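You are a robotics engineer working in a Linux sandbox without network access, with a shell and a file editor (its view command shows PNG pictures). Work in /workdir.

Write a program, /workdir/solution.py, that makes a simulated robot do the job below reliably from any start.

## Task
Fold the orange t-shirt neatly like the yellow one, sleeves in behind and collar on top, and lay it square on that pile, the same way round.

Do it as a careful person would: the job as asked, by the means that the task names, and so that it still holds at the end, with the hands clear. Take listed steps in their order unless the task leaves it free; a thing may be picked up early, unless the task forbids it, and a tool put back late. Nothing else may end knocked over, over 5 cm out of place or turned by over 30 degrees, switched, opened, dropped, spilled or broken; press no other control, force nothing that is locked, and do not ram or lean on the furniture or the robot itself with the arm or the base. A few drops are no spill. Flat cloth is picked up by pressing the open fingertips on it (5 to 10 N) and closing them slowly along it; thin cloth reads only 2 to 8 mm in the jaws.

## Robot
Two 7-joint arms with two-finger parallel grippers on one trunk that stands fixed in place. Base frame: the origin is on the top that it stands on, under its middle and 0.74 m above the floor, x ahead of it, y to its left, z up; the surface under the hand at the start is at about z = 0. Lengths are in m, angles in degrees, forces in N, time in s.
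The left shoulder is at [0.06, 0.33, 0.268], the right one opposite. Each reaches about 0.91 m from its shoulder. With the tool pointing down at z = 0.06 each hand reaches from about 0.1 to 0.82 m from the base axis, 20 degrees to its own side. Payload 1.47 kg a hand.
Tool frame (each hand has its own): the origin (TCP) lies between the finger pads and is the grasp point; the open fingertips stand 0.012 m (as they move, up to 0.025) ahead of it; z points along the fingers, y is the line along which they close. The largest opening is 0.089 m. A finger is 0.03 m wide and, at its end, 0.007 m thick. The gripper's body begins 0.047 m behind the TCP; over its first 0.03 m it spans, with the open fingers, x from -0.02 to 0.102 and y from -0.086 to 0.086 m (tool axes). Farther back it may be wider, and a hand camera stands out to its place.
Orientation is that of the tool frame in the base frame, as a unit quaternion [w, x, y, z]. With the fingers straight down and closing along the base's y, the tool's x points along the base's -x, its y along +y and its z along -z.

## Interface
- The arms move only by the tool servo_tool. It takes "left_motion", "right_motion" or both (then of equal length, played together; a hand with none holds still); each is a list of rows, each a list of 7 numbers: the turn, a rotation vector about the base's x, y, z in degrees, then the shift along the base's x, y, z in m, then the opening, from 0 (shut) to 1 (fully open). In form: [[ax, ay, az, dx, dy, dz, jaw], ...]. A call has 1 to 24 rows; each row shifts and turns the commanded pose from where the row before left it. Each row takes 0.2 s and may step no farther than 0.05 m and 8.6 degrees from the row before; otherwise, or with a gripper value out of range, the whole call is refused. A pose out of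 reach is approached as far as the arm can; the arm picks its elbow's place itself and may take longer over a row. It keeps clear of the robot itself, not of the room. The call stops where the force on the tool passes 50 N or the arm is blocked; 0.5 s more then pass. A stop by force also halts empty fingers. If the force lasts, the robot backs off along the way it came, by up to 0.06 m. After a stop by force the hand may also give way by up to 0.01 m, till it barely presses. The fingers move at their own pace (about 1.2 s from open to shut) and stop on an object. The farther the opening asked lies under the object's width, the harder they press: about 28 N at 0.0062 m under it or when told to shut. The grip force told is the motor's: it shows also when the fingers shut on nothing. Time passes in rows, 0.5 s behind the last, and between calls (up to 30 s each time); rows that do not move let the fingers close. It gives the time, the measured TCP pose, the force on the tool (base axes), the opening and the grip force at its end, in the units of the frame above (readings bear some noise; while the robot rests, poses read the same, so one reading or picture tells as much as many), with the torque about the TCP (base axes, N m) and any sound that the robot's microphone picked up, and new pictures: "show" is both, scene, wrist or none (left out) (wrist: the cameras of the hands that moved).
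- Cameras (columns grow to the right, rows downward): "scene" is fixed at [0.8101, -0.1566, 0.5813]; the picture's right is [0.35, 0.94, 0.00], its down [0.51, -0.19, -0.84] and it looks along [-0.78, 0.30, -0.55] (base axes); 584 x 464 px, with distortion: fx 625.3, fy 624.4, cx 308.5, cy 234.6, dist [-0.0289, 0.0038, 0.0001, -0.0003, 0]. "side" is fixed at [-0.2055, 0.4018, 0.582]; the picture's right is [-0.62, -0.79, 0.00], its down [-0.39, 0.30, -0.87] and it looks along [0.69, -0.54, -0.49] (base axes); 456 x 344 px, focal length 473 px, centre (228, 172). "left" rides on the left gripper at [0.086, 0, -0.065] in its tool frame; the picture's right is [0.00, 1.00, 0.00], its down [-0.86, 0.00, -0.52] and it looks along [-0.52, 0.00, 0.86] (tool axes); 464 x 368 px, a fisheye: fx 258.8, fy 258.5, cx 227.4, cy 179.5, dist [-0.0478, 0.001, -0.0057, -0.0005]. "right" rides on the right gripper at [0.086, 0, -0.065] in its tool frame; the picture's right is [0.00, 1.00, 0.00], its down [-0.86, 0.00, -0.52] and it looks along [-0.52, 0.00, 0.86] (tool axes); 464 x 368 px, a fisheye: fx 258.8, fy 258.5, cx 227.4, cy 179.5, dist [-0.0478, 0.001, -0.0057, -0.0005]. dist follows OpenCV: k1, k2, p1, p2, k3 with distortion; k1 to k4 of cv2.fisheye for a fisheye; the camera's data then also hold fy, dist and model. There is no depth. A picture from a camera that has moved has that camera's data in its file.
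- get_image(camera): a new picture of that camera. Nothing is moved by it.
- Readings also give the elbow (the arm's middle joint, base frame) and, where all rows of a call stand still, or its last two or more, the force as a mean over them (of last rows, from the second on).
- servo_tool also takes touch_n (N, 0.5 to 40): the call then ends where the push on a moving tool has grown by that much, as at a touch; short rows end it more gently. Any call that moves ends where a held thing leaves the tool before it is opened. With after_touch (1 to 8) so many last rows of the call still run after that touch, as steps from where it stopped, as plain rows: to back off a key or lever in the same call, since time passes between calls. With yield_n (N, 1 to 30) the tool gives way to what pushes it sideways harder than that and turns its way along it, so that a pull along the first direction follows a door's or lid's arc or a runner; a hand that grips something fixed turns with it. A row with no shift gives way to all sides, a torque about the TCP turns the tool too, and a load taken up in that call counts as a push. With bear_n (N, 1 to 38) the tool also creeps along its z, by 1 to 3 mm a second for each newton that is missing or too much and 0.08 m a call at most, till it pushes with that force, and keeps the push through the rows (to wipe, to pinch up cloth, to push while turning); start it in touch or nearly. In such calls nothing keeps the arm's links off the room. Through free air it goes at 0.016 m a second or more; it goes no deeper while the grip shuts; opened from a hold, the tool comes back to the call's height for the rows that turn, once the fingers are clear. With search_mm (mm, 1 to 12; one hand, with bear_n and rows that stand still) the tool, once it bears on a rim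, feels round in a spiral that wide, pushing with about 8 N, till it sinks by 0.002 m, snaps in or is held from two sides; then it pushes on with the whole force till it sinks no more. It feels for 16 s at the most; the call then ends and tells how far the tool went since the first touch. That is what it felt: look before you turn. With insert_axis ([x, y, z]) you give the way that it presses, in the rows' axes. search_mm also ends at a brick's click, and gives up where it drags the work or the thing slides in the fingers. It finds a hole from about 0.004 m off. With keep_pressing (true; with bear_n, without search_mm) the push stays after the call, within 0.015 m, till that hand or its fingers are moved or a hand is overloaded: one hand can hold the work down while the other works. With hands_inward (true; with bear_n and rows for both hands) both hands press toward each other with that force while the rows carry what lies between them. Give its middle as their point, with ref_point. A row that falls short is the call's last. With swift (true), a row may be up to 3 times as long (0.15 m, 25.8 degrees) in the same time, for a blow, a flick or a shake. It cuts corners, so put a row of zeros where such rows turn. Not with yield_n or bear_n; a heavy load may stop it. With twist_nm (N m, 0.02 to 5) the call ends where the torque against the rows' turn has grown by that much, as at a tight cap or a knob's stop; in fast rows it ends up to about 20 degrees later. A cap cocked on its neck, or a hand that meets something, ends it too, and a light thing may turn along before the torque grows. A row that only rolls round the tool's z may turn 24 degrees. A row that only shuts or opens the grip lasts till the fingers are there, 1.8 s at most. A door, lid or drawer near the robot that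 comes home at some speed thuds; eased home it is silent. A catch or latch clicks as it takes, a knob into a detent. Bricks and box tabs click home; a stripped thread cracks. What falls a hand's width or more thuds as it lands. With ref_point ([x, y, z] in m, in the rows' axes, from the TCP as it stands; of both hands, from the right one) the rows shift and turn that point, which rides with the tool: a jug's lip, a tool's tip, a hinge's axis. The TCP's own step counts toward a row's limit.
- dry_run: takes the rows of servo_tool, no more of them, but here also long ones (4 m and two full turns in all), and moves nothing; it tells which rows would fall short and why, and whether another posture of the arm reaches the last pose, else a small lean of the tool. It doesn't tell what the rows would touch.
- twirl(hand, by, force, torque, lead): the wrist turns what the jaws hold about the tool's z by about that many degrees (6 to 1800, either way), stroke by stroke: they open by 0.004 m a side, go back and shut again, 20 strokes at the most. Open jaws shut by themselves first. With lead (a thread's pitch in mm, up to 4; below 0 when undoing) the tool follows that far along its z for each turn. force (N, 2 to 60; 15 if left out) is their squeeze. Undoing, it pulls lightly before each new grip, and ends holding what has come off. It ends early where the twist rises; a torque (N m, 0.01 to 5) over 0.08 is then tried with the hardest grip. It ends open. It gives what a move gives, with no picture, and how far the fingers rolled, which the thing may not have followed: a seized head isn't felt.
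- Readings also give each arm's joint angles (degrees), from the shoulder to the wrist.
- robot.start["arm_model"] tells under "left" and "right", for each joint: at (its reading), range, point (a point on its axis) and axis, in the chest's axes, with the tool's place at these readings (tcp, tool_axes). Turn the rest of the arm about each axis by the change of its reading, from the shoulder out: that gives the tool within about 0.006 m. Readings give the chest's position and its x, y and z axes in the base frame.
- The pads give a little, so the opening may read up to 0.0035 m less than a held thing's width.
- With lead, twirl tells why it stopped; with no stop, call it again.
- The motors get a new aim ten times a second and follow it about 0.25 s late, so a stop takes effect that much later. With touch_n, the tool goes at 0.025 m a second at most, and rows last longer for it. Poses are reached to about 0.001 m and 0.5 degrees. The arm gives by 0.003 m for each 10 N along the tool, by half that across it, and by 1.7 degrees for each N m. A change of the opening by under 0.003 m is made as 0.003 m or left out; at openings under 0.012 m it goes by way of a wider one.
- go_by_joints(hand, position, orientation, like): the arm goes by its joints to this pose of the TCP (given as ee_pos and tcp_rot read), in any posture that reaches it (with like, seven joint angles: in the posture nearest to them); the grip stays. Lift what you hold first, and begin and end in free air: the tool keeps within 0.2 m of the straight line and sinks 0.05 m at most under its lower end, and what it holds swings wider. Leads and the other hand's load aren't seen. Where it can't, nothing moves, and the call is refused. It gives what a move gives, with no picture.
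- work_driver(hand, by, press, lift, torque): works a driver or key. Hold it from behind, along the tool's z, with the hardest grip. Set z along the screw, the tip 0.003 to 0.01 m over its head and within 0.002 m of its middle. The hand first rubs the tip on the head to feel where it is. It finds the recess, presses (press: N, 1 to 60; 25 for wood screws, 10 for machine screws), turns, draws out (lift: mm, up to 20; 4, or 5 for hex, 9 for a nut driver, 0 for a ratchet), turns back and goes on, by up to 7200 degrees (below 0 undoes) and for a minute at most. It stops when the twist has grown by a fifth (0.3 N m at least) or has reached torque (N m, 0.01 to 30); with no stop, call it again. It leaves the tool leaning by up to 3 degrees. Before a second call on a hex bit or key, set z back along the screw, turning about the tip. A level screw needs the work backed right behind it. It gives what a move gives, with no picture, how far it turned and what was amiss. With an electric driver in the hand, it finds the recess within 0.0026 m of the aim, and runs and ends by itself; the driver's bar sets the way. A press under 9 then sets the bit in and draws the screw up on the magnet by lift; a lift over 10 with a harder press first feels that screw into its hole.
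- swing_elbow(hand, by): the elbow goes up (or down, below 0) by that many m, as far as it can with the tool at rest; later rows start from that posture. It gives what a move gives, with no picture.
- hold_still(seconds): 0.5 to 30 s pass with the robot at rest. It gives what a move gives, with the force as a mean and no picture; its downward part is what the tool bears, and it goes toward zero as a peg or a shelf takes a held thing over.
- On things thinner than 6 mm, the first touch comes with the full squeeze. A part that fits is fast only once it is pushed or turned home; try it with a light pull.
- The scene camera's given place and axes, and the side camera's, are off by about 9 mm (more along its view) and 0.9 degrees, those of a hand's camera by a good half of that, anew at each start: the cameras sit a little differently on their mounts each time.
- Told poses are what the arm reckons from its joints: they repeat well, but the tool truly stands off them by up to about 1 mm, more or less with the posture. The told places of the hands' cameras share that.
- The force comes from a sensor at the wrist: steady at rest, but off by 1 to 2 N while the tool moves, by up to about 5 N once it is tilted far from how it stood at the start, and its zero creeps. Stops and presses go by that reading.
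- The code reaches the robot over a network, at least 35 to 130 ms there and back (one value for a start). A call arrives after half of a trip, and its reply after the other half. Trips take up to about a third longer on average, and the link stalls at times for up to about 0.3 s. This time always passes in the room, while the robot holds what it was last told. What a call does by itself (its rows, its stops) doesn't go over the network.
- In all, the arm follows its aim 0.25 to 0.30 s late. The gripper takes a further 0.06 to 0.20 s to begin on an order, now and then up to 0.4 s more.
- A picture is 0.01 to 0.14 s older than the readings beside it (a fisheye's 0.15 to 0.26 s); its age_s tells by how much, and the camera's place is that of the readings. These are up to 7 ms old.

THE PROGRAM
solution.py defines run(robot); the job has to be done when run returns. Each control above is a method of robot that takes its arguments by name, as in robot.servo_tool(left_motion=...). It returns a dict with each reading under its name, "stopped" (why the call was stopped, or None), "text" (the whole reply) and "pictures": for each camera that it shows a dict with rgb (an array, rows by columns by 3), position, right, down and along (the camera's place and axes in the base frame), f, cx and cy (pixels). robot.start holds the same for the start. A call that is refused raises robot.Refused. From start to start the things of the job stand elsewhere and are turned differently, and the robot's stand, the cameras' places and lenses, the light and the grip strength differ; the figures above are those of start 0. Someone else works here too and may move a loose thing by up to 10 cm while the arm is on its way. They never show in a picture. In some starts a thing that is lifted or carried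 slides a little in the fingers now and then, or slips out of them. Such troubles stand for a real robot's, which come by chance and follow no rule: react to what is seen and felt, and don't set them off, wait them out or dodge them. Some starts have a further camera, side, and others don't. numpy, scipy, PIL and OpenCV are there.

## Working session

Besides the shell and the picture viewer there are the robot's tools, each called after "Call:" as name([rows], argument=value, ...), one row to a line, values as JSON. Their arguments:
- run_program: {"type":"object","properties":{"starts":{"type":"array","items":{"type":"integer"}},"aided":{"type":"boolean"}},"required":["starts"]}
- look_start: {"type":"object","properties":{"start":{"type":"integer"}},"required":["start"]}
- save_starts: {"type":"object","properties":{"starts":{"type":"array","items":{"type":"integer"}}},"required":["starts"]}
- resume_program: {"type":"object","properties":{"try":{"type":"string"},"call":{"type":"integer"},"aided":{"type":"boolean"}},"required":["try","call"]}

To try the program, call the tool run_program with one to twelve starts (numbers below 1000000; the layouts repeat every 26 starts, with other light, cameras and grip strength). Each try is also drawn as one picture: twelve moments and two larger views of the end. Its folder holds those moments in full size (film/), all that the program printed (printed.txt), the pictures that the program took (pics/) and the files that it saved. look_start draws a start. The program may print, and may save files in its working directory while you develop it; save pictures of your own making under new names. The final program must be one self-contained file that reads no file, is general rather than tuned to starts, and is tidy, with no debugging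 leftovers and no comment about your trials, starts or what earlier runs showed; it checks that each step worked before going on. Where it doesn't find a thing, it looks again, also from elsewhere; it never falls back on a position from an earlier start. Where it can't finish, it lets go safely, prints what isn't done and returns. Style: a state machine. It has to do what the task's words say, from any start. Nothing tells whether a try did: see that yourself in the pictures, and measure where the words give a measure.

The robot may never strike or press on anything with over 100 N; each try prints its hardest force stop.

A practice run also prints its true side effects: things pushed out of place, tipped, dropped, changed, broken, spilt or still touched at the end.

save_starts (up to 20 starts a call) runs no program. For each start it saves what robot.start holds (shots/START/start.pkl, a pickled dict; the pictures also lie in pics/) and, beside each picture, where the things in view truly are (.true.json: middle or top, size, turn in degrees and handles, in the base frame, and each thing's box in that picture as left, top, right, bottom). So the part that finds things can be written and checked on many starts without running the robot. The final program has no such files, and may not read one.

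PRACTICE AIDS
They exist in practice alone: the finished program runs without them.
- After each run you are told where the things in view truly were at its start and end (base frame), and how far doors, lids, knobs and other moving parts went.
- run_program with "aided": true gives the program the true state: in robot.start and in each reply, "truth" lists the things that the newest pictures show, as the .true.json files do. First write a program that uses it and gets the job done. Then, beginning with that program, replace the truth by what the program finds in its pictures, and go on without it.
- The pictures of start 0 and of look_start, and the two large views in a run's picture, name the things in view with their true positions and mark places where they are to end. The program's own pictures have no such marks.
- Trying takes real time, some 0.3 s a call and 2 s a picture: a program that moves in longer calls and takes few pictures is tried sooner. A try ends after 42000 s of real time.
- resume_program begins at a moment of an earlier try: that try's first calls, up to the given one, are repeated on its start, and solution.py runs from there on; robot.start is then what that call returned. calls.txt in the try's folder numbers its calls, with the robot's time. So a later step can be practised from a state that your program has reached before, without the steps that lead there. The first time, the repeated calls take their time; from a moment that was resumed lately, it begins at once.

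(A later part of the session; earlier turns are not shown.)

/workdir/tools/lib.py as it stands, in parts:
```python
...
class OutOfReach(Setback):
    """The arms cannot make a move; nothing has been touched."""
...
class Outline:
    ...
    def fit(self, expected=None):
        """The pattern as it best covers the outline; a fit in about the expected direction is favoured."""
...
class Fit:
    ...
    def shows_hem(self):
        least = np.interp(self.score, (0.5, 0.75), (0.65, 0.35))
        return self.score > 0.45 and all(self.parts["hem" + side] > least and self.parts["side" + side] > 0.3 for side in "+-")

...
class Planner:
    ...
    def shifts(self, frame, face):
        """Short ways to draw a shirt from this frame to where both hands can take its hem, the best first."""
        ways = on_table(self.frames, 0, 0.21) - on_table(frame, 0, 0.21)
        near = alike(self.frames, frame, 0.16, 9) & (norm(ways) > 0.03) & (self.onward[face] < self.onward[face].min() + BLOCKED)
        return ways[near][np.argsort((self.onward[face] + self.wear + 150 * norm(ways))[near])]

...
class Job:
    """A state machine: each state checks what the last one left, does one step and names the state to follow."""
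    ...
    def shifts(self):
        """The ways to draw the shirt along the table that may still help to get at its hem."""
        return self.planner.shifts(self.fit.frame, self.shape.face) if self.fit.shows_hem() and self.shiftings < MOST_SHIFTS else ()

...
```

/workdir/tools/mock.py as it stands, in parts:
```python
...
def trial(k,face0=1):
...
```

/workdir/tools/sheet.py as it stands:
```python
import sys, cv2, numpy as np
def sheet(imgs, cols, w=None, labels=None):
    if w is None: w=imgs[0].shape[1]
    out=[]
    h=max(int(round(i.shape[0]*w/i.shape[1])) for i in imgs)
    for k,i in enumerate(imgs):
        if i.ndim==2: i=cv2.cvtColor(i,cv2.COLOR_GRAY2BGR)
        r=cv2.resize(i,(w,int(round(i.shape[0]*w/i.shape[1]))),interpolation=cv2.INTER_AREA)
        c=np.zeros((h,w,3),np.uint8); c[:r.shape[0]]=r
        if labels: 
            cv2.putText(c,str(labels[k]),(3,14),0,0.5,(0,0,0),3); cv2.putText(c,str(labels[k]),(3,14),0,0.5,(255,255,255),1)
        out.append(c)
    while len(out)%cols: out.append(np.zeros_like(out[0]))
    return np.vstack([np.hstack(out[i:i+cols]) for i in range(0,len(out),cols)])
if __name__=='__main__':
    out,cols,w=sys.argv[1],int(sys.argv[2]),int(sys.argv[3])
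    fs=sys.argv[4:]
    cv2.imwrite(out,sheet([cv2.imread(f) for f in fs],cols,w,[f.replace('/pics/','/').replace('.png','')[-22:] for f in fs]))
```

```bash
cd /workdir && cat src/8_hands.py src/7_eyes.py
```

```text
# ------------------------------------------------------------------------------- handling cloth

FINGER_HALF_WIDTH = 0.015
WIDEST = {"hem": 0.15, "blind": 0.18}  # half the distance to which the hands part to draw the shirt taut
TRAILING_LEAN = 20.0  # as cloth is put down the fingers point back along it, so that its end falls flat


def by_fingertips(leg, hands):
    """The leg shifted so that leaning fingers meet the table where upright ones would."""
    leg = leg.copy()
    for hand in hands:
        closing, ahead = heading(leg[:, hand, 3] + 90), heading(leg[:, hand, 3])
        roll, pitch = (np.radians((leg[:, hand, 4:] * axis).sum(-1)) for axis in (closing, ahead))
        leg[:, hand, :2] -= TIP * np.sin(roll)[:, None] * closing
        leg[:, hand, 2] += TIP * (np.cos(np.hypot(roll, pitch)) - 1) + 0.8 * FINGER_HALF_WIDTH * abs(np.sin(pitch))
    return leg


def arc(start, end, height, count=13):
    """Rows from start to end, with z in the third column going over an arc of this height."""
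    angles = np.linspace(0, np.pi, count)
    rows = start + np.outer((1 - np.cos(angles)) / 2, end - start)
    rows[:, 2] += height * np.sin(angles)
    return rows


def trailing(way, count):
    return -TRAILING_LEAN * np.outer(np.clip(np.linspace(-0.5, 1.2, count), 0, 1), unit(way))


class Hands:
    """The ways to take up cloth and put it down."""

    def __init__(self, arms, eyes):
        self.arms, self.eyes = arms, eyes
        self.random = np.random.default_rng(2)

    def choose(self, plans, care=0.0, hands_of=lambda plan: (0, 1)):
        """Of plans (cost, legs, levels, ...) in rising cost, the one that the arms can follow best, eased."""
        room, plans = self.eyes.room, iter(plans)
        for _ in range(5):
            tried = []
            for plan in itertools.islice(plans, 8):
                path, worst = eased_path(room, plan[1], plan[2], hands_of(plan), care=care)
                tried.append((plan[0] + worst, len(tried), worst, path, plan))
                if min(tried)[0] < plan[0] + 2:
                    break
            log("choose", np.array([(t[4][0], t[2]) for t in tried]).round().astype(int).tolist()) if tried else 0  #DEV
            for rank, (_, _, worst, path, plan) in enumerate(sorted(tried)):
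                if worst < BLOCKED:
                    self.arms.get_ready(path[0][0], 45, 0.09)
                    others = variations(room, path, plan[2], hands_of(plan), self.random, care)
                    for legs in itertools.chain([path], itertools.islice(others, 12 * (rank < 2))):
                        legs = [by_fingertips(leg, hands_of(plan)) for leg in legs]
                        if self.can_follow(legs):
                            return legs, plan
        raise OutOfReach("the arms cannot make this move")

    def can_follow(self, path):
        return any(self.arms.in_reach(approach + path) for approach in self.arms.routes(path[0][0])[:2])

    def ranked(self, plans, care):
        """The hopeful plans, in the order of their costs and of the burdens where they take up and put down the cloth."""
        ends = [[plan[1][leg][-1] for plan in plans] for leg in (0, -1)]
        costs = least_cost(self.eyes.room, [ends], (1.0, 0.0), care) + [plan[0] for plan in plans]
        return [plans[index] for index in np.argsort(costs)[:12] if costs[index] < 3.5 * BLOCKED]

    def pinch(self, hands, down, opening):
        """Go down this leg, press the open fingertips on the cloth and close them."""
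        arms = self.arms
        arms.travel(down[0], jaw=opening)
        free = arms.pushes
        arms.move([down], hands=hands, stride=0.02, touch_n=9)
        if norm((arms.poses - down[-1])[:, :2]).max() > 0.015:
            raise Setback("a hand fell short")
        for hand in hands:
            if arms.poses[hand, 2] > PINCH_Z + 0.014 and arms.pushes[hand] < free[hand] + 3:
                lower = arms.poses.copy()
                lower[hand, 2] = PINCH_Z + 0.004
                arms.move([lower[None]], hands=(hand,), stride=0.004, touch_n=4)
        for _ in range(2):
            arms.grip(hands, (opening, opening / 2, 0), bear_n=7)
            if arms.widths[list(hands)].max() < THICKEST:
                break
        if not self.holds(hands):
            raise Setback("the fingers caught no cloth")

    def holds(self, hands):
        return all(EMPTY < width < THICKEST for width in self.arms.widths[list(hands)])

    def put_down(self, hands, leg, way, stride=0.045):
        """Carry the cloth along the leg, let go and draw the fingers off it."""
        self.arms.follow([leg], hands=hands, stride=stride)
        held = self.holds(hands)
        self.arms.grip(hands, (0.35, 0.35))
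        away = np.repeat(self.arms.poses[None], 2, 0)
        for hand in hands:
            away[:, hand, :3] += np.c_[np.outer((0.018, 0.03), unit(way)), (0.015, 0.07)]
        self.arms.move([away[:1], away[1:]], hands=hands, stride=0.025)
        if not held:
            raise Setback("the cloth slipped from the fingers")

    def alone(self, courses, level, tilt=0.0):
        """The hand that can best follow one of these courses while the other keeps aside, its legs and that course.

        A course is a cost and rows of points; a fourth column gives the bearing along which the jaws close.
        """
        room, plans = self.eyes.room, []
        for (cost, rows), hand in itertools.product(courses, (0, 1)):
            xy, middle = rows[:, :2], rows[len(rows) // 2]
            if len(middle) > 3:
                yaws = [rows[:, 3] - middle[3] + wrist_yaw(hand, middle[:2], middle[3] + turn) for turn in (90, -90)]
            else:
                yaws = [bearing(xy - SHOULDERS[hand, :2]) + turn for turn in (180, 130, 230)]
            for yaw in yaws:
                twist = stance(hand, xy, rows[:, 2], yaw, tilt, level)[2, 3] - yaw[2]
                poses = stance(hand, xy, rows[:, 2], yaw + twist, tilt, level)
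                legs = [np.stack([poses, np.tile(aside, (len(poses), 1))][::1 - 2 * hand], 1)
                        for aside in parking(room, 1 - hand)]
                costs = [strain(room, leg).max() for leg in legs]
                leg = legs[np.argmin(np.round(costs))]
                plans.append((cost + min(costs) / 20 + abs(twist) / 10, [leg[:3], leg[3:]], [1, level[3:]], rows, hand))
        path, (*_, rows, hand) = self.choose(sorted(plans, key=lambda plan: plan[0]), hands_of=lambda plan: plan[-1:])
        return hand, path, rows

    def drag(self, options, folding=False):
        """Take the cloth with one hand and carry it over an arc, by one of these options: a doubt and a move.

        A move is a start, an end and the height of the arc between them.
        """
        doubts, moves = zip(*options)
        courses = [np.r_[between(raised(start, 0.05), start, 3), arc(start, end, height)] for start, end, height in moves]
        way, count = (moves[0][1] - moves[0][0])[:2], len(courses[0]) - 3
        if folding:
            courses = [np.c_[rows, np.full(len(rows), bearing(way))] for rows in courses]
        hand, (down, over), _ = self.alone(zip(doubts, courses), np.r_[1, 1, 1, np.linspace(1, 0, count)],
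                                           np.r_[np.zeros((3, 2)), trailing(way, count)])
        self.pinch((hand,), down, 0.4)
        self.put_down((hand,), over, way, stride=0.03)

    def tow(self, options):
        """Pull a folded piece by the middle of its near end, and give its frame there.

        An option is a cost and rows of x, y, z and the direction in which the piece lies behind the hand.
        """
        courses = [(cost, np.r_[between(raised(rows[0], 0.05), raised(rows[0], -0.005), 3), rows]) for cost, rows in options]
        hand, (down, along), rows = self.alone(courses, np.r_[1, 1, 1, np.linspace(1, 0, len(options[0][1]))])
        log("tow", hand, rows[3], rows[-1])  #DEV
        self.pinch((hand,), down, 0.55)
        self.put_down((hand,), along, -heading(rows[-1, 3]), stride=0.012)
        return np.r_[rows[-1, :2] - PACKET_INSET * heading(rows[-1, 3]), rows[-1, 3]]

    def feel(self, places):
        """The height of what lies at one of these places, by a light touch of the shut fingertips."""
        arms = self.arms
        hand, (down, _), _ = self.alone([(0, between([*xy, 0.17], [*xy, 0.11], 6)) for xy in places], np.ones(6))
        arms.travel(down[0], jaw=0.0)
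        deep = down[-1:].copy()
        deep[:, hand, 2] -= 0.11
        arms.move([down], hands=(hand,), touch_n=3) or arms.move([deep], hands=(hand,), stride=0.002, touch_n=3)
        lean = np.radians(norm(arms.poses[hand, 4:]))
        height = arms.poses[hand, 2] - TIP * np.cos(lean) - FINGER_HALF_WIDTH * np.sin(lean)
        arms.move([down[:1]], jaw=0.4, hands=(hand,))
        return height

    def fold(self, options, care):
        """Take the cloth with both hands and fold it over, by one of these options: a doubt and two moves."""
        room, plans = self.eyes.room, []
        way = sum(end - start for start, end, _ in options[0][1])[:2]
        for (doubt, moves), (order, turns) in itertools.product(options, HOLDS):
            points = np.stack([arc(*move) for move in moves[::order]], 1)
            level = np.linspace(1, 0, len(points))
            over = pair_at(points[:, 0, :2], points[:, 1, :2], 0.0)
            over[:, 2], over[:, 3] = points[..., 2].mean(1), wrap(over[:, 3], over[0, 3])
            legs = [pair_stance(between(raised(over[0], 0.05), over[0], 3), turns, 1.0),
                    pair_stance(over, turns, level, trailing(way, len(over)))]
            legs[1][..., 2] = points[..., 2]
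            legs[0][..., 2] += legs[1][0, :, 2] - over[0, 2]
            plans.append((doubt, legs, [1, level]))
        (down, over), _ = self.choose(self.ranked(plans, care), care)
        self.pinch((0, 1), down, 0.4)
        self.put_down((0, 1), over, way, stride=0.03)

    def hanging(self, cost, pick, over, course, turns):
        """The plan to take cloth up at the pair pose pick, lift it by way of over, and lay it along the course."""
        room = self.eyes.room
        up = np.r_[between(pick, over, 7)[:-1], between(over, np.r_[course[0, :4], pick[4]], 7)]
        level = np.clip(np.linspace(1, -2, len(up)), 0, 1)
        legs = [pair_stance(between(raised(pick, 0.05), pick, 3), turns, 1.0), pair_stance(up, turns, level),
                self.laying_leg(course, turns)]
        swept = np.concatenate([between(*leg[:, :2], 5) for leg in legs[1][3:]])
        cost += tightness(room.grid.read(room.tall, swept).min() + 0.01, 0.12, 4)
        return cost, legs, [1, level, 0], course, turns

    @staticmethod
    def laying_leg(course, turns):
        return pair_stance(course, turns, 0.0, trailing(course[-1, :2] - course[0, :2], len(course)))

    def stretch(self, most):
        """Part the hands till the cloth between them is taut; give half their distance."""
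        arms = self.arms
        line = arms.poses[0, :2] - arms.poses[1, :2]
        outward = np.zeros((2, 6))
        outward[:, :2] = np.outer((1, -1), unit(line))
        leg = arms.poses + np.arange(0, max(most - norm(line) / 2, 0.001), 0.0025)[:, None, None] * outward
        leg = leg[:max(np.cumprod(strain(self.eyes.room, leg) < BLOCKED).sum(), 1)]
        stopped = arms.move([leg], hands=(0, 1), stride=0.0025, touch_n=3) if len(leg) > 1 else None
        if stopped:
            arms.move([(arms.poses - 0.002 * outward)[None]], hands=(0, 1))
        tips = arms.poses[:, :3] + TIP * attitude(arms.poses).apply([0, 0, 1])
        return norm(tips[0] - tips[1]) / 2

    def hang(self, plans):
        """Hang the shirt from both hands, draw it taut and lay it out; give the course, the grip and the frame chosen."""
        (down, up, lay), (*_, course, turns, grip, frame) = self.choose(plans, HANG_CARE)
        log("hang", grip, "pick", down[-1, :, :2].ravel(), "start", course[1], "end", course[-1], turns)  #DEV
        self.pinch((0, 1), down, 0.4)
        self.arms.follow([up], hands=(0, 1))
        if self.holds((0, 1)):
            taut = self.stretch(WIDEST[GRIPS[grip]])
            log("taut", taut)  #DEV
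            for half in np.linspace(taut, min(taut, course[0, 4]), 3):
                leg = self.laying_leg(np.c_[course[:, :4], np.full(len(course), half)], turns)
                (leg,), worst = eased_path(self.eyes.room, [leg], [0], start=self.arms.poses, care=HANG_CARE)
                leg = by_fingertips(leg, (0, 1))
                if worst < BLOCKED and self.arms.in_reach([leg]):
                    lay = leg
                    break
        self.put_down((0, 1), lay, course[-1, :2] - course[0, :2])
        return course, grip, frame

    def carry(self, plans):
        """Lift the folded shirt by its folded edge, let it come to rest and lay it down slowly."""
        (down, up, lay), (*_, course, turns) = self.choose(self.ranked(plans, PACKET_CARE), PACKET_CARE)
        log("hang packet", "pick", down[-1, :, :2].ravel(), "start", course[0], "end", course[-1], turns)  #DEV
        self.pinch((0, 1), down, 0.55)
        self.arms.follow([up], hands=(0, 1), stride=0.03)
        self.arms.robot.hold_still(seconds=1.0)
        self.put_down((0, 1), lay, course[-1, :2] - course[0, :2], stride=0.02)


# ------------------------------------------------------------------------------ going to look

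STATIONS = ((0.36, 0.16), (0.42, 0.45))  # of the left camera; the right one stands opposite
FAR_STATIONS = ((0.62, 0.2), (0.2, 0.7))


class Eyes:
    """The hands' cameras, and the map of the room that they give."""

    def __init__(self, arms):
        self.arms, self.room = arms, arms.room
        self.trims = np.zeros((2, 2))

    def view(self, hand):
        reply = self.arms.robot.get_image(camera=HANDS[hand])
        return View(reply["pictures"][HANDS[hand]], self.trims[hand])

    def go_to(self, poses):
        self.arms.get_ready(poses, 100, 0.25)
        self.arms.travel(poses, jaw=1.0)

    def survey(self, known_pile=None):
        """Map the room, from farther out too if the shirt or the pile does not show."""
        views = []
        for stations in (STATIONS, FAR_STATIONS):
            for x, y in stations:
                poses = np.array([eye_pose(hand, np.array([x, side * y])) for hand, side in enumerate((1, -1))])
                self.go_to(poses)
                views += [self.view(hand) for hand in (0, 1)]
            self.room = self.arms.room = Room(views, known_pile, self.room)
            keep("room", room_image(self.room)) if x > 0.4 else 0  #DEV
            if self.room.shirt.any() and self.room.pile.any():
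                return
        raise Setback("the shirt or the pile is not to be seen")

    def look(self, hand, xy, turn=180.0):
        options = np.array([[eye_pose(hand, xy, turn), aside][::1 - 2 * hand] for aside in parking(self.room, 1 - hand)])
        self.go_to(options[np.argmin(strain(self.room, options).round())])
        return self.view(hand)

    def looks(self, xy):
        """Views of a place from above, the best first."""
        hands = np.argsort(abs(norm(xy - SHOULDERS[:, :2]) - 0.48))
        for turn, hand in itertools.product((180.0, 110.0, 250.0), hands):
            try:
                yield self.look(int(hand), xy, turn)
            except Setback:
                continue

    def calibrate(self, xy):
        """Trim each camera by turning it over an easy spot from which it sees this place."""
        grid = Grid(xy - 0.45, xy + 0.45, 0.004)
        known = self.room.grid.read(self.room.allowed.astype(float), grid.xy) > 0.99
        turns = (90.0, 180.0, 270.0)
        for hand in (0, 1):
            def awkwardness(spot):
                poses = np.array([eye_pose(hand, spot, turn) for turn in turns])
                return arm_strain(self.room, hand, poses)[0].max() + 20 * norm(spot - xy)

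            spot = min(SHOULDERS[hand, :2] + 0.46 * heading(np.arange(-60, 61, 6)), key=awkwardness)
            self.trims[hand] = camera_trim([self.look(hand, spot, turn) for turn in turns], grid, known)
        log("trims", self.trims.ravel())  #DEV

    def outline(self, xy, z, mask_of, least_area):
        """The outline of a thing round xy at this height, from as many views as it takes to see it whole."""
        grid = Grid(xy - 0.42, xy + 0.42, 0.002)
        allowed = self.room.grid.read(self.room.allowed.astype(float), grid.xy) > 0.5
        colours = None
        for view in self.looks(xy):
            first = view if colours is None else first  #DEV
            seen = view.from_above(grid, z)
            colours = colours.completed(seen) if colours else seen
            mask = mask_of(grid, colours, allowed)
            if mask.sum() * grid.cell ** 2 > least_area and colours.seen[grid.grown(mask, 0.008)].all():
                shape = Outline(grid, mask, colours)
                shape.view, shape.z = first, z  #DEV
                return shape
        raise Setback("a shirt does not show whole")

    def shirt(self, xy, z=0.005):
        shape = self.outline(xy, z, shirt_mask, 0.008)
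        return shape if norm(shape.middle - xy) < 0.07 else self.outline(shape.middle, z, shirt_mask, 0.008)

    def pile(self, top):
        """The pile. Its collar is at the end where the neck makes a notch in the yellow shirt's outline."""
        shape = self.outline(self.room.middle(self.room.pile), top - 0.011, yellow_mask, 0.02)
        longest = np.linalg.svd(shape.cells - shape.middle, full_matrices=False)[2][0]
        box = Box(shape, bearing(longest), 25)
        along = in_frame(box.frame, shape.notches())[1]
        ends = [(along < 0.03).sum(), (along > box.length - 0.03).sum()]
        if ends[0] > ends[1]:
            box = Box(shape, box.frame[2] + 180, 2)
        keep("pile", shape_image(shape, box=box))  #DEV
        log("pile", box.middle, wrap(box.frame[2]), box.width, box.length, "z", top, "ends", np.array(ends), "fill", box.fill, box.proud)  #DEV
        return Pile(box, top)
```

```bash
cd /workdir && cat tools/mock.py tools/mocks.sh old/x29.py tools/build.py; cat src/3_arms.py
```

```text
"""kinematic mock with an ideal cloth: python tools/mock.py layouts..."""
import sys,os,time,traceback; sys.path.insert(0,'/workdir/tools')
import lib; from lib import *
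from world import world
from pics import load
import glob,pickle
D='/tmp/mock/'+(sys.argv[1] if len(sys.argv)>1 else 'x'); os.makedirs(D,exist_ok=True); os.chdir(D)
G=Grid((-0.4,-1.2),(1.3,1.2),0.002)
PIC=load('/workdir/runs/005_start0/pics/002_left')
r_,c_=np.indices((368,464)); u=(c_-PIC['cx'])/PIC['f']; v=(r_-PIC['cy'])/PIC['fy']; rd=np.hypot(u,v)+1e-9
th=np.linspace(0,1.4,300); T=np.interp(rd,th*np.polyval([*PIC['dist'][::-1],1],th**2),th)
RAY=np.dstack([u/rd*np.sin(T),v/rd*np.sin(T),np.cos(T)])
def poly(im,xy,col): cv2.fillPoly(im,[np.round((xy-G.low)/G.cell)[:,::-1].astype(np.int32)],col)
class Mock:
    class Refused(Exception): pass
    def __init__(s,k):
        s.room,s.pile=__import__('allrooms').room_of(k); st=pickle.load(open(f'/workdir/shots/{k}/start.pkl','rb'))
        s.pos=[np.array(st[h+'_ee_pos'],float) for h in HANDS]; s.rot=[Rotation.from_quat(np.roll(st[h+'_tcp_rot'],-1)) for h in HANDS]
        s.j=[st[h+'_joint angles'][-1] for h in HANDS]; s.w=[.089,.089]; s.t=0; s.start=s.reply(); R=s.room
        s.base=np.zeros((*G.xy.shape[:2],3),np.uint8); s.base[:]=(120,140,155)
        s.base[(R.grid.read(R.floor,G.xy)<0)&(R.grid.read(R.low,G.xy)>0)]=(150,140,120); s.base[(abs(G.xy[...,1])>.89)|(G.xy[...,0]>.94)|(G.xy[...,0]<-.1)]=(150,140,120)
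        P=s.pile; w=P.width/2; L=P.length
        s.base[R.grid.read(R.low,G.xy)<-.004]=(220,220,220)
        poly(s.base,on_table(P.frame,np.array([w,w,.05,0,-.05,-w,-w]),np.array([0,L-.016,L,L-.015,L,L-.016,0])),(200,170,70))
        s.heap=R.grid.read(R.shirt.astype(float),G.xy)>.5; s.shirt=None; s.worst=0
    def reply(s,**k):
        d={'stopped':None,'text':'every row is in reach','time_s':s.t,**k}
        for i,h in enumerate(HANDS):
            d.update({h+'_ee_pos':s.pos[i].copy(),h+'_tcp_rot':np.roll(s.rot[i].as_quat(),1),h+'_grip_width':s.w[i],h+'_elbow':s.elbow(i),h+'_contact_force':[0,0,0],h+'_joint angles':[0,0,0,0,0,0,s.j[i]]})
        return d
    def servo_tool(s,swift=False,touch_n=None,bear_n=None,**k):
        for i,h in enumerate(HANDS):
            rows=k.get(h+'_motion',[])
            assert len(rows)<=24
            for r in rows[:2] if touch_n else rows:
                assert norm(np.array(r[3:6]))<=(.15 if swift else .05) and norm(np.array(r[:3]))<=(25.8 if swift else 8.6) and 0<=r[6]<=1,r
                s.pos[i]=s.pos[i]+r[3:6]; s.rot[i]=Rotation.from_rotvec(r[:3],degrees=True)*s.rot[i]; s.w[i]=max(r[6]*.089,.004)
                s.j[i]=wrap((1-2*i)*(bearing(-s.rot[i].apply([1,0,0]))-bearing(s.pos[i][:2]-SHOULDERS[i,:2])-180),s.j[i])
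        s.t+=.5+.2*max(len(k.get(h+'_motion',[])) for h in HANDS)
        return s.reply(stopped='touch' if touch_n else None)
    def elbow(s,i):
        a=s.rot[i].apply([0,0,1]); return arm_balls(i,np.array([[*s.pos[i],0,*(unit(a[:2])*np.degrees(np.arccos(min(-a[2],1))))]]))[0][0,-2]
    def go_by_joints(s,hand,position,orientation,like):
        i=HANDS.index(hand); s.pos[i]=np.array(position); s.rot[i]=Rotation.from_quat(np.roll(orientation,-1)); s.j[i]=like[-1]; s.t+=2; return s.reply()
    def hold_still(s,**k): return s.reply()
    def dry_run(s,**k): return s.reply()
    def get_image(s,camera):
        i=HANDS.index(camera); A=s.rot[i].apply([[0,1,0],[-.857,0,-.515],[-.515,0,.857]]); e=s.pos[i]+s.rot[i].apply(EYE_PLACE)
        im=s.base.copy()
        if s.shirt is None: im[s.heap]=(200,110,60)
        else:
            poly(im,s.shirt,(200,110,60))
            if s.green is not None: poly(im,s.green,(60,100,60))
        d=RAY@A; xy=e[:2]+d[...,:2]*((.012-e[2])/np.minimum(d[...,2],-.01))[...,None]; ix=((xy-G.low)/G.cell).astype(np.float32)
        return s.reply(pictures={camera:{**PIC,'rgb':cv2.remap(im,ix[...,1],ix[...,0],1),'position':e,'right':A[0],'down':A[1],'along':A[2]}})
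FLAT=[(.156,0),(.156,.235),(.195,.25),(.2,.3),(.17,.35),(.14,.372),(.061,.403),(.05,.42),(.03,.409)]
def sym(l,r=None): return np.array(l+[(-a,b) for a,b in (r or l)[::-1]])
STRIP=[(.094,0),(.094,.39)]+FLAT[-3:]
def trial(k,face0=1):
    m=Mock(k); j=Job(m); ev=[]; st={'face':face0,'n':0}
    hang=j.hands.hang
    def put(frame,pts,green=False):
        m.shirt=on_table(frame,*pts.T); m.green=on_table(frame,np.array([.05,.05,-.05,-.05]),np.array([.2,.26,.26,.2])) if green else None
    def h(plans,**kw):
        ch=j.hands.choose; got={}
        def c(*a):
            r=ch(*a); got['p']=r; return r
        j.hands.choose=c
        try: course,name,fr0=hang(plans); s,e=course[[0,-1]]
        finally: j.hands.choose=ch
        worst=strain(j.eyes.room,np.concatenate(got['p'][0])).max()
        way=bearing(e[:2]-s[:2]); ev.append(f'{name[0]}{e[3]:.0f}:{worst:.0f}')
        pk=got['p'][0][0][-1]; st['n']+=1
        if st['n']>1:
            w0=pk[:,:2].mean(0)-m.shirt.mean(0); cr=lambda a,b:np.sign(a[0]*b[1]-a[1]*b[0])
            st['face']*=cr(w0,pk[0,:2]-pk[1,:2])*cr(heading(way),heading(e[3]))
        if st['n']==1: put([*e[:2],way+180],np.array([(.15,0),(.17,.36),(-.13,.37),(-.13,0)]),st['face']<0); return course,name,fr0
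        fr=[*(e[:2]+.008*heading(way)),way+180] if name in('hem','edge') else [*(e[:2]-.355*heading(way)),way]
        put(np.array(fr),sym(FLAT),st['face']<0); return course,name,fr0
    j.hands.hang=h
    carry=j.hands.carry; feel=j.hands.feel
    def ca(plans):
        ch=j.hands.choose; got={}
        def c(*a):
            r=ch(*a); got['p']=r; return r
        j.hands.choose=c
        try: carry(plans)
        finally: j.hands.choose=ch
        P=np.concatenate(got['p'][0]); ev.append('p:%.0f/%.1f'%(strain(j.eyes.room,P).max(),distortion(P).max())); c=got['p'][1][3]; d=bearing((c[0]-c[-1])[:2]); fr=np.r_[c[-1,:2]-.026*heading(d),d]; put(fr,sym([(.094,0),(.094,.229)])); m.green=on_table(fr,np.array([.05,.05,-.05,-.05]),np.array([.01,.07,.07,.01]))
    j.hands.carry=ca; j.hands.feel=lambda p:(feel(p),.042)[1]
    f2=j.hands.fold
    def two(*a,**kw):
        ch=j.hands.choose; got={}
        def c(*a):
            r=ch(*a); got['p']=r; return r
        j.hands.choose=c
        try: f2(*a,**kw)
        finally: j.hands.choose=ch
        n=len(j.folded); ev.append('%s:%.0f'%('ffh'[n],strain(j.eyes.room,np.concatenate(got['p'][0])).max()))
        put(j.piece,[sym(STRIP,FLAT),sym(STRIP),sym([(.094,.2)]+STRIP[1:])][n])
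    j.hands.fold=two
    dr=j.hands.drag
    def one(moves,folding=False):
        dr(moves,folding); ev.append('1' if folding else 'fetch')
        if folding:
            u=in_frame(j.fit.frame,moves[0][1][0][:2])[1]; n=len(j.folded)
            PART=[(.094,0),(.156,.2)]+FLAT[1:]
            put(j.fit.frame,[sym(PART,FLAT),sym(STRIP,PART)][n] if u<.1 else [sym(STRIP,FLAT),sym(STRIP)][n-1])
    j.hands.drag=one
    tw=j.hands.tow
    def tow(o):
        f=tw(o); ev.append('T%.0f'%o[0][0]); r=o[0][1][0]; f0=np.r_[r[:2]-.016*heading(r[3]),r[3]]; m.shirt=on_table(f,*in_frame(f0,m.shirt))
        if m.green is not None: m.green=on_table(f,*in_frame(f0,m.green))
        return f
    j.hands.tow=tow
    lg=lib.log
    def l(*a):
        if a[0]=='SETBACK': ev.append('!'+str(a[1])[:12])
        if a[0]=='verdict': ev.append(a[1][:30])
        if a[0]=='STATE': ev.append('|') if a[1]=='check' else 0
        lg(*a)
    lib.log=l; lib.MOST_SETBACKS=3; lib.TIME_LIMIT=450; t=time.time()
    try: j.run()
    except Exception: traceback.print_exc()
    lib.log=lg
    print(k,face0,'%.0fs sim %.0f'%(time.time()-t,m.t),*ev,flush=True)
if __name__=='__main__':
    if os.path.exists('log.txt'): os.remove('log.txt')
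    for a in sys.argv[1:]: trial(int(a.strip('u')),-1 if 'u' in a else 1)
#!/bin/bash
cd /workdir; export OMP_NUM_THREADS=1 OPENBLAS_NUM_THREADS=1
echo "$@" | tr ' ' '\n' | xargs -P2 -n1 python tools/mock.py 2>&1 | grep -v '^Not done' | tail -n 40 | cut -c1-220

TIME_LIMIT, TIME_TO_REDO = 1900.0, 500.0
import glob,sys,re
final='final' in sys.argv
extra=[a for a in sys.argv[1:] if a.endswith('.py')]
parts=sorted(glob.glob('/workdir/src/[1-9]*.py'))
txt=''.join(open(p).read() for p in parts)
if final:
    txt=''.join(l for l in txt.splitlines(True) if '#DEV' not in l)
else:
    txt+=open('/workdir/src/0_dev.py').read()+''.join(open(e).read() for e in extra)
open('/workdir/'+('solution.py' if 'lib' not in sys.argv else 'tools/lib.py'),'w').write(txt)
compile(txt,'solution','exec')


# ------------------------------------------------------------------------------- moving the arms

TIP = 0.025  # from the tool's origin to the ends of the fingers
FULL_OPENING = 0.089
EMPTY, THICKEST = 0.0009, 0.022  # jaws that hold cloth read between these
PARKED_JOINTS = (-32, 0, 118, 0, 94)  # the second to the sixth, with the elbow straight above the arm


class Arms:
    """Both arms. A leg is an array of poses, rows by hands by 6; a path is a list of legs."""

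    def __init__(self, robot):
        self.robot, self.room = robot, Room()
        self.random = np.random.default_rng(3)
        self.read(robot.start)
        self.jaws = np.minimum(self.widths / FULL_OPENING, 1.0)

    def read(self, reply):
        poses = []
        for hand, name in enumerate(HANDS):
            place = np.array(reply[name + "_ee_pos"], float)
            turned = Rotation.from_quat(np.roll(reply[name + "_tcp_rot"], -1))
            along = turned.apply([0, 0, 1])
            tilt = unit(along[:2]) * np.degrees(np.arctan2(norm(along[:2]), -along[2]))
            yaw = bearing((attitude([0, 0, 0, 0, *tilt]).inv() * turned).apply([1, 0, 0])[0] * [1, -1, 1])
            wrist = (1 - 2 * hand) * reply[name + "_joint angles"][-1]
            yaw = wrap(yaw, bearing(place[:2] - SHOULDERS[hand, :2]) + 180 + wrist)
            poses.append([*place, yaw, *tilt])
        self.poses, self.time = np.array(poses), reply["time_s"]
        self.widths = np.array([reply[name + "_grip_width"] for name in HANDS])
        self.pushes = np.array([reply[name + "_contact_force"][2] for name in HANDS])
        self.elbows = np.array([reply[name + "_elbow"] for name in HANDS])
        self.flipped = np.array([abs(reply[name + "_joint angles"][2]) > 100 for name in HANDS])
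        self.reading = reply  #DEV

    def steps(self, path, stride, turn, pace=lambda leg: 1.0):
        """The path cut into even steps, beginning where the hands are, and shortened by the pace along each leg."""
        cut = [self.poses]
        for leg in path:
            leg = np.concatenate([[cut[-1]], leg])
            change = np.diff(leg, axis=0)
            effort = np.maximum(norm(change[..., :3]) / stride, (abs(change[..., 3]) + norm(change[..., 4:])) / turn)
            done = np.r_[0, np.cumsum(effort.max(1) / pace(leg) + 1e-9)]
            marks = np.linspace(0, done[-1], int(done[-1]) + 2)[1:]
            cut.extend(np.stack([np.interp(marks, done, c) for c in leg.reshape(-1, 12).T], 1).reshape(-1, 2, 6))
        return np.array(cut)

    @staticmethod
    def motions(hands, poses, jaws):
        motions = {}
        for hand in hands:
            turned = attitude(poses[:, hand])
            motions[HANDS[hand] + "_motion"] = np.c_[(turned[1:] * turned[:-1].inv()).as_rotvec(degrees=True),
                                                     np.diff(poses[:, hand, :3], axis=0), jaws[:, hand]].tolist()
        return motions

    def send(self, hands, poses, jaws, **options):
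        """Play the rows; tell why they stopped, or None."""
        for first in range(0, len(jaws), 24):
            rows = slice(first, first + 24)
            reply = self.robot.servo_tool(**self.motions(hands, poses[first:first + 25], jaws[rows]), **options)
            self.jaws[list(hands)] = jaws[rows][-1, list(hands)]
            self.read(reply)
            log_move(self, hands, poses[first:first + 25][-1], options)  #DEV
            if reply["stopped"] or not self.at(poses[first:first + 25][-1]):
                return reply["stopped"]
        return None

    def move(self, path, jaw=None, hands=None, stride=0.045, swift=False, **options):
        """Move along the path, slowly where there is little room. The jaws open wider only once the hands are apart."""
        def pace(leg):
            about, apart = leeway(self.room, leg)
            gaps = np.minimum(about, apart + 0.01) if swift else about
            return np.minimum(np.interp(np.minimum(gaps[1:], gaps[:-1]), (0.02, 0.11), (0.022, 0.1)) / stride, 1)

        poses = self.steps(path, stride, 24 if swift else 8, pace)
        if hands is None:
            hands = [hand for hand in (0, 1) if np.ptp(poses[:, hand] * [1, 1, 1, .002, .002, .002], 0).max() > 0.002]
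        if not len(hands):
            return None
        jaws = np.tile(self.jaws if jaw is None else np.broadcast_to(jaw, 2), (len(poses) - 1, 1))
        cramped = np.cumprod(np.minimum(*leeway(self.room, poses[:-2])) < 0.05).sum() if len(poses) > 2 else 0
        jaws[:cramped] = np.minimum(jaws[0], np.maximum(self.jaws, 0.55))
        return self.send(hands, poses, jaws, **options, **({"swift": True} if swift else {}))

    def follow(self, path, **options):
        """Move, and make sure that the hands got to the end."""
        stopped = self.move(path, **options)
        if stopped or not self.at(path[-1][-1]):
            raise Setback(stopped or "a hand fell short")

    def at(self, poses):
        return norm(self.poses[:, :3] - poses[:, :3]).max() < 0.02

    def grip(self, hands, openings, **options):
        return self.send(hands, np.repeat(self.poses[None], len(openings) + 1, 0),
                         np.repeat(np.array(openings, float)[:, None], 2, 1), **options)

    def rise(self, z):
        high = self.poses.copy()
        high[:, 2] = np.maximum(high[:, 2], z)
        self.move([high[None]])

    def in_reach(self, path):
        """Ask the robot whether it could follow the path."""
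        for stride in (0.12, 0.2, 0.35, 1.0):
            poses = self.steps(path, stride, stride * 250)
            if len(poses) <= 25:
                break
        poses = poses[:25]
        hands = [hand for hand in (0, 1) if np.ptp(poses[:, hand], 0).max() > 0] or [0]
        try:
            reply = self.robot.dry_run(**self.motions(hands, poses, np.full((len(poses) - 1, 2), 0.4)))
        except self.robot.Refused:
            log("dry refused", __import__("sys").exc_info()[1])  #DEV
            return True
        log("dry", reply["text"]) if "fall short" in reply["text"] else None  #DEV
        return "fall short" not in reply["text"]

    @staticmethod
    def swing(start, end, height):
        """A path that lifts the hands, swings them round their shoulders and lowers them."""
        moving = [hand for hand in (0, 1) if abs(start[hand] - end[hand]).max() > 1e-6]
        legs = [np.repeat(poses[None], count, 0) for poses, count in ((start, 5), (start, 15), (end, 5))]
        for hand in moving:
            a, b = start[hand], end[hand]
            outs = np.array([a[:2], b[:2]]) - SHOULDERS[hand, :2]
            round_way = SHOULDERS[hand, :2] + between(*norm(outs), 15)[:, None] * heading(between(*bearing(outs), 15))
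            rest = between(a[2:], b[2:], 15)
            over = stance(hand, round_way, np.maximum(rest[:, 0], height), rest[:, 1], rest[:, 2:])
            for leg, poses in zip(legs, (between(a, over[0], 5), over, between(over[-1], b, 5))):
                leg[:, hand] = poses
        return [leg for leg in legs if np.ptp(leg, 0).max() > 1e-3]

    def routes(self, end):
        """Ways for the empty hands to these poses, the least awkward first."""
        room, start = self.room, self.poses
        ways = [[start, end], [start, np.array([end[0], start[1]]), end], [start, np.array([start[0], end[1]]), end]]
        for hand in (0, 1):
            one, two = start.copy(), end.copy()
            one[hand] = two[hand] = parking(room, hand)[0]
            ways += [[start, one, two, end], [start, one, end]]
        found = {}
        for way, height in itertools.product(ways, (0.16, 0.36)):
            path = [leg for a, b in zip(way, way[1:]) for leg in self.swing(a, b, height)] or [end[None]]
            cost = strain(room, np.concatenate(path))
            freed = np.argmax(cost < BLOCKED)
            if freed <= 8 and cost[:freed + 1].max() < cost[0] + 5 and cost[freed:].max() < BLOCKED:
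                found[round(cost[freed:].max() + cost[freed:].mean() + 0.15 * len(path), 3)] = path
        return [found[cost] for cost in sorted(found)]

    def part(self):
        """Draw each hand some way up and toward its own side, by whichever way is free."""
        for hand in np.argsort(self.poses[:, 1] * (1, -1)):
            ends = np.repeat(self.poses[None], 300, 0)
            ends[:, hand] += self.random.normal((0, 0, 0.06, 0, 0, 0), (0.07, 0.07, 0.07, 25, 14, 14), (len(ends), 6))
            ends[:, hand, 2] = np.maximum(ends[:, hand, 2], max(min(self.poses[hand, 2], 0.25), 0.12))
            burdens = burden(self.room, between(self.poses[None], ends, 7))
            costs = burdens[-1] + burdens.mean(0) + 100 * norm(ends[:, hand, :3] - parking(self.room, hand)[0, :3])
            costs[burdens.max(0) >= np.maximum(burdens[0] + 2, BLOCKED)] = np.inf
            for index in np.argsort(costs)[:6]:
                if np.isfinite(costs[index]) and self.in_reach([ends[[index]]]) and not self.move([ends[[index]]], stride=0.025):
                    break

    def travel(self, end, jaw=None):
        """Bring the empty hands to these poses."""
        if strain(self.room, end[None])[0] >= BLOCKED:
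            raise Setback("no room for the hands there")
        for _ in range(5):
            path = next(filter(self.in_reach, self.routes(end)[:4]), None)
            if path is not None:
                self.move([part for leg in path for part in (leg, leg[-1:])], jaw, (0, 1), stride=0.1, swift=True)
                if self.at(end):
                    return
            log("part")  #DEV
            self.part()
        raise Setback("no free way for the hands")

    def get_ready(self, poses, most_turn, most_stray):
        """If a wrist has far to turn for these poses or an elbow has strayed, park the arms and set their joints."""
        turns = np.clip(wrist_turns(poses), 20, 340)
        elbows = [arm_balls(hand, self.poses[[hand]])[0][0, -2] for hand in (0, 1)]

        def amiss():
            return (abs(turns - wrist_turns(self.poses)) > most_turn) | self.flipped

        if not (amiss() | (norm(self.elbows - elbows) > most_stray)).any():
            return
        parked = np.array([parking(self.room, hand)[0] for hand in (0, 1)])
        bearings = bearing(parked[:, :2] - SHOULDERS[:, :2])
        parked[:, 3] = bearings + np.clip(wrist_turns(self.poses), 40, 320)
        self.travel(parked)
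        parked[:, 3] = bearings + turns
        for hand, side in enumerate((1, -1)):
            if amiss()[hand] or norm(self.elbows[hand] - arm_balls(hand, parked[[hand]])[0][0, -2]) > most_stray:
                try:
                    self.read(self.robot.go_by_joints(
                        hand=HANDS[hand], position=parked[hand, :3].tolist(),
                        orientation=np.roll(attitude(parked[hand]).as_quat()[0], 1).tolist(),
                        like=[-side * bearings[hand], *PARKED_JOINTS, side * (turns[hand] - 180)]))
                    log_move(self, [hand], parked, ["joints"])  #DEV
                except self.robot.Refused:
                    log("joints refused", __import__("sys").exc_info()[1])  #DEV
                    continue


def wrist_turns(poses):
    return poses[:, 3] - bearing(poses[:, :2] - SHOULDERS[:, :2])


def parking(room, hand):
    """Poses that keep a hand out of the way, the easiest first."""
    side = 1 - 2 * hand
    angles = side * np.array([35.0, 55.0, 15.0, 75.0])
    poses = stance(hand, SHOULDERS[hand, :2] + 0.3 * heading(angles), 0.4, angles + 180)
    cost = arm_strain(room, hand, poses)[0] + 0.01 * np.arange(len(poses))
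    return poses[np.argsort(cost)]
```

```bash
cd /workdir && python tools/build.py lib && cat > /tmp/shift_test.py <<'E'
import sys; sys.argv=['x','sh']; sys.path.insert(0,'/workdir/tools')
import mock,lib,numpy as np
from lib import *
sp=Job.spread; n={'k':0}
def spread(self):
    n['k']+=1
    if n['k']==2:
        print('shifts',self.shifts()[:2] if len(self.shifts()) else None, self.fit.shows_hem())
        raise OutOfReach('test')
    return sp(self)
spread.__name__='spread'
Job.spread=spread
mock.trial(0,1)
E
OMP_NUM_THREADS=1 timeout 500 python /tmp/shift_test.py 2>&1 | tail; grep -E "STATE|SETBACK" /tmp/mock/sh/log.txt | tail -30
```

```text
Traceback (most recent call last):
  File "/tmp/shift_test.py", line 2, in <module>
    import mock,lib,numpy as np
  File "/workdir/tools/mock.py", line 9, in <module>
    PIC=load('/workdir/runs/005_start0/pics/002_left')
  File "/workdir/tools/pics.py", line 4, in load
    d=json.load(open(f+'.json'))
                ~~~~^^^^^^^^^^^
FileNotFoundError: [Errno 2] No such file or directory: '/workdir/runs/005_start0/pics/002_left.json'grep: /tmp/mock/sh/log.txt: No such file or directory
```

```bash
cd /workdir && cat tools/allrooms.py tools/world.py tools/pics.py; ls runs/029_start210 | head -50; ls runs/005_start0 shots/0 shots/0/pics; find runs -path '*pics*' -name '*.png' | wc -l; ls /tmp/*.pkl 2>/dev/null | head
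```

```text
"""room + pile of every layout, from the first survey of a recent run"""
import sys,glob,pickle,os; sys.path.insert(0,'/workdir/tools')
import lib; from lib import *
from world import world,mkpile
from pics import load
def room_at(d):
    f=sorted(glob.glob(d+'/pics/*_left.png')+glob.glob(d+'/pics/*_right.png'))[2:6]
    return Room([View(load(x)) for x in f])
def room_of(k):
    r,p=world(k if k<23 else 0)
    for d in sorted(glob.glob('/workdir/runs/02[2-6]_start*'),reverse=True):
        if int(d.split('start')[1])%26==k and glob.glob(d+'/s*_look.pkl'):
            r=room_at(d); q=pickle.load(open(sorted(glob.glob(d+'/s*_look.pkl'))[0],'rb'))['pile']
            p=mkpile(*((q['frame'],q['width'],q['length']) if isinstance(q,dict) else q),.04); break
    r.add_pile(p); return r,p
if __name__=='__main__':
    from sheet import sheet
    import time
    ims=[];L=[int(a) for a in sys.argv[1:]]
    for k in L:
        t=time.time(); r,p=room_of(k); print('%.1f'%(time.time()-t),end=' ')
        im=room_image(r); h=cv2.resize((r.space<.001).sum(-1).astype(np.uint8),None,fx=2,fy=2,interpolation=0)[:im.shape[0],:im.shape[1]]
        im[r.tall<0]=cv2.applyColorMap(h*8,cv2.COLORMAP_JET)[r.tall<0]
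        ims.append(im[:210,30:330])
    cv2.imwrite('/workdir/view/a.png',sheet(ims,4,390,L))
import sys,glob,json; sys.path.insert(0,'/workdir/tools')
from lib import *
from pics import load
from sheet import sheet
import pickle,time
class FakeBox:
    def __init__(s,*a): s.a=a; s.proud=np.array([.009,.003,.003,.003])
    def bounds(s): return s.a
def mkpile(f,w,l,top=.042): return Pile(FakeBox(np.array(f,float),w,l),top)
def world(k):
    d=glob.glob(f'/workdir/runs/00[56]_start{k}')[0]
    vs=[View(load(f)) for f in sorted(glob.glob(d+'/pics/002_[lr]*.png'))+sorted(glob.glob(d+'/pics/003_[lr]*.png'))]
    r=Room(vs)
    T={}
    for f in glob.glob(f'/workdir/shots/{k}/pics/*.true.json'):
        for t in json.load(open(f))['things']: T[t['name']]=t
    y=T['folded yellow t-shirt']; a=y['yaw']+90
    return r,mkpile([*(np.array(y['centre'][:2])-.1145*heading(a)),a],.189,.229,.042)
if __name__=='__main__':
  ims=[];L=[]
  for k in ([int(a) for a in sys.argv[1:]] or range(23)):
    r,pile=world(k); t=time.time(); p=Planner(r,pile)
    land=min(p.landings.values())
    lay=np.min([c for h,c in p.lay.items() if h[0]=='shoulders'],0)
    tot=p.fold+lay; i=np.argmin(tot)
    print(k,'n',len(p.frames),'land %.1f'%land,'best fold %.1f lay %.1f foot %.1f'%(p.fold[i]-land,lay[i],p.foot[i]),'dir',p.frames[i,2],'ok',(tot<tot[i]+2).sum(),
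      'again by class',[float(round(min((p.again[f]+p.foot)[np.cos(np.radians(p.frames[:,2]-a))>.9].min(initial=999),999),1)) for f,a in ((1,180),(1,0))],'t %.1f'%(time.time()-t))
    im=cv2.resize(room_image(r),None,fx=1,fy=1)
    cv2.polylines(im,[((on_table(p.frames[i],*np.array(BODY[:1]+SLEEVE+BODY[2:]+[(-a,b) for a,b in (BODY[:1]+SLEEVE+BODY[2:])[::-1]]).T)-r.grid.low)/.005)[:,::-1].astype(np.int32)],1,(0,0,255),1)
    ims.append(im[:,40:320]);L.append(k)
  cv2.imwrite('/workdir/view/a.png',sheet(ims,6,260,L))
import json,glob,cv2,numpy as np,os
def load(f):
    f=f.replace('.png','').replace('.json','')
    d=json.load(open(f+'.json'))
    p={k:(np.array(v) if isinstance(v,list) else v) for k,v in d.items()}
    p['rgb']=cv2.imread(f+'.png')[...,::-1].copy()
    return p
calls.txt
film.png
k01_room.png
k02_room.png
k03_room.png
k04_pile.png
k05_look.png
k06_room.png
k07_pile.png
k08_look.png
k09_room.png
k10_pile.png
k11_look.png
k12_flap.png
k13_flap.png
k14_strip.png
k15_room.png
k16_pile.png
k17_packet.png
k18_result.png
k19_room.png
k20_look.png
k21_room.png
k22_pile.png
k23_look.png
k24_room.png
k25_pile.png
k26_look.png
k27_room.png
k28_pile.png
k29_look.png
k30_flap.png
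k31_flap.png
k32_strip.png
k33_room.png
k34_pile.png
k35_packet.png
k36_result.png
k37_room.png
k38_look.png
k39_room.png
k40_pile.png
k41_look.png
k42_room.png
k43_pile.png
k44_look.png
k45_room.png
k46_pile.png
k47_look.png
k48_flap.png
runs/005_start0:
calls.txt
film.png
printed.txt
solution.py

shots/0:
pics
start.pkl

shots/0/pics:
000_left.json
000_left.png
000_left.true.json
000_right.json
000_right.png
000_right.true.json
000_scene.json
000_scene.png
000_scene.true.json
000_side.json
000_side.png
000_side.true.json
0
/tmp/pl1.pkl
/tmp/pl14.pkl
/tmp/pl21.pkl
/tmp/pl22.pkl
/tmp/pl3.pkl
/tmp/pl4.pkl
/tmp/world0.pkl
/tmp/world1.pkl
/tmp/world10.pkl
/tmp/world11.pkl
```

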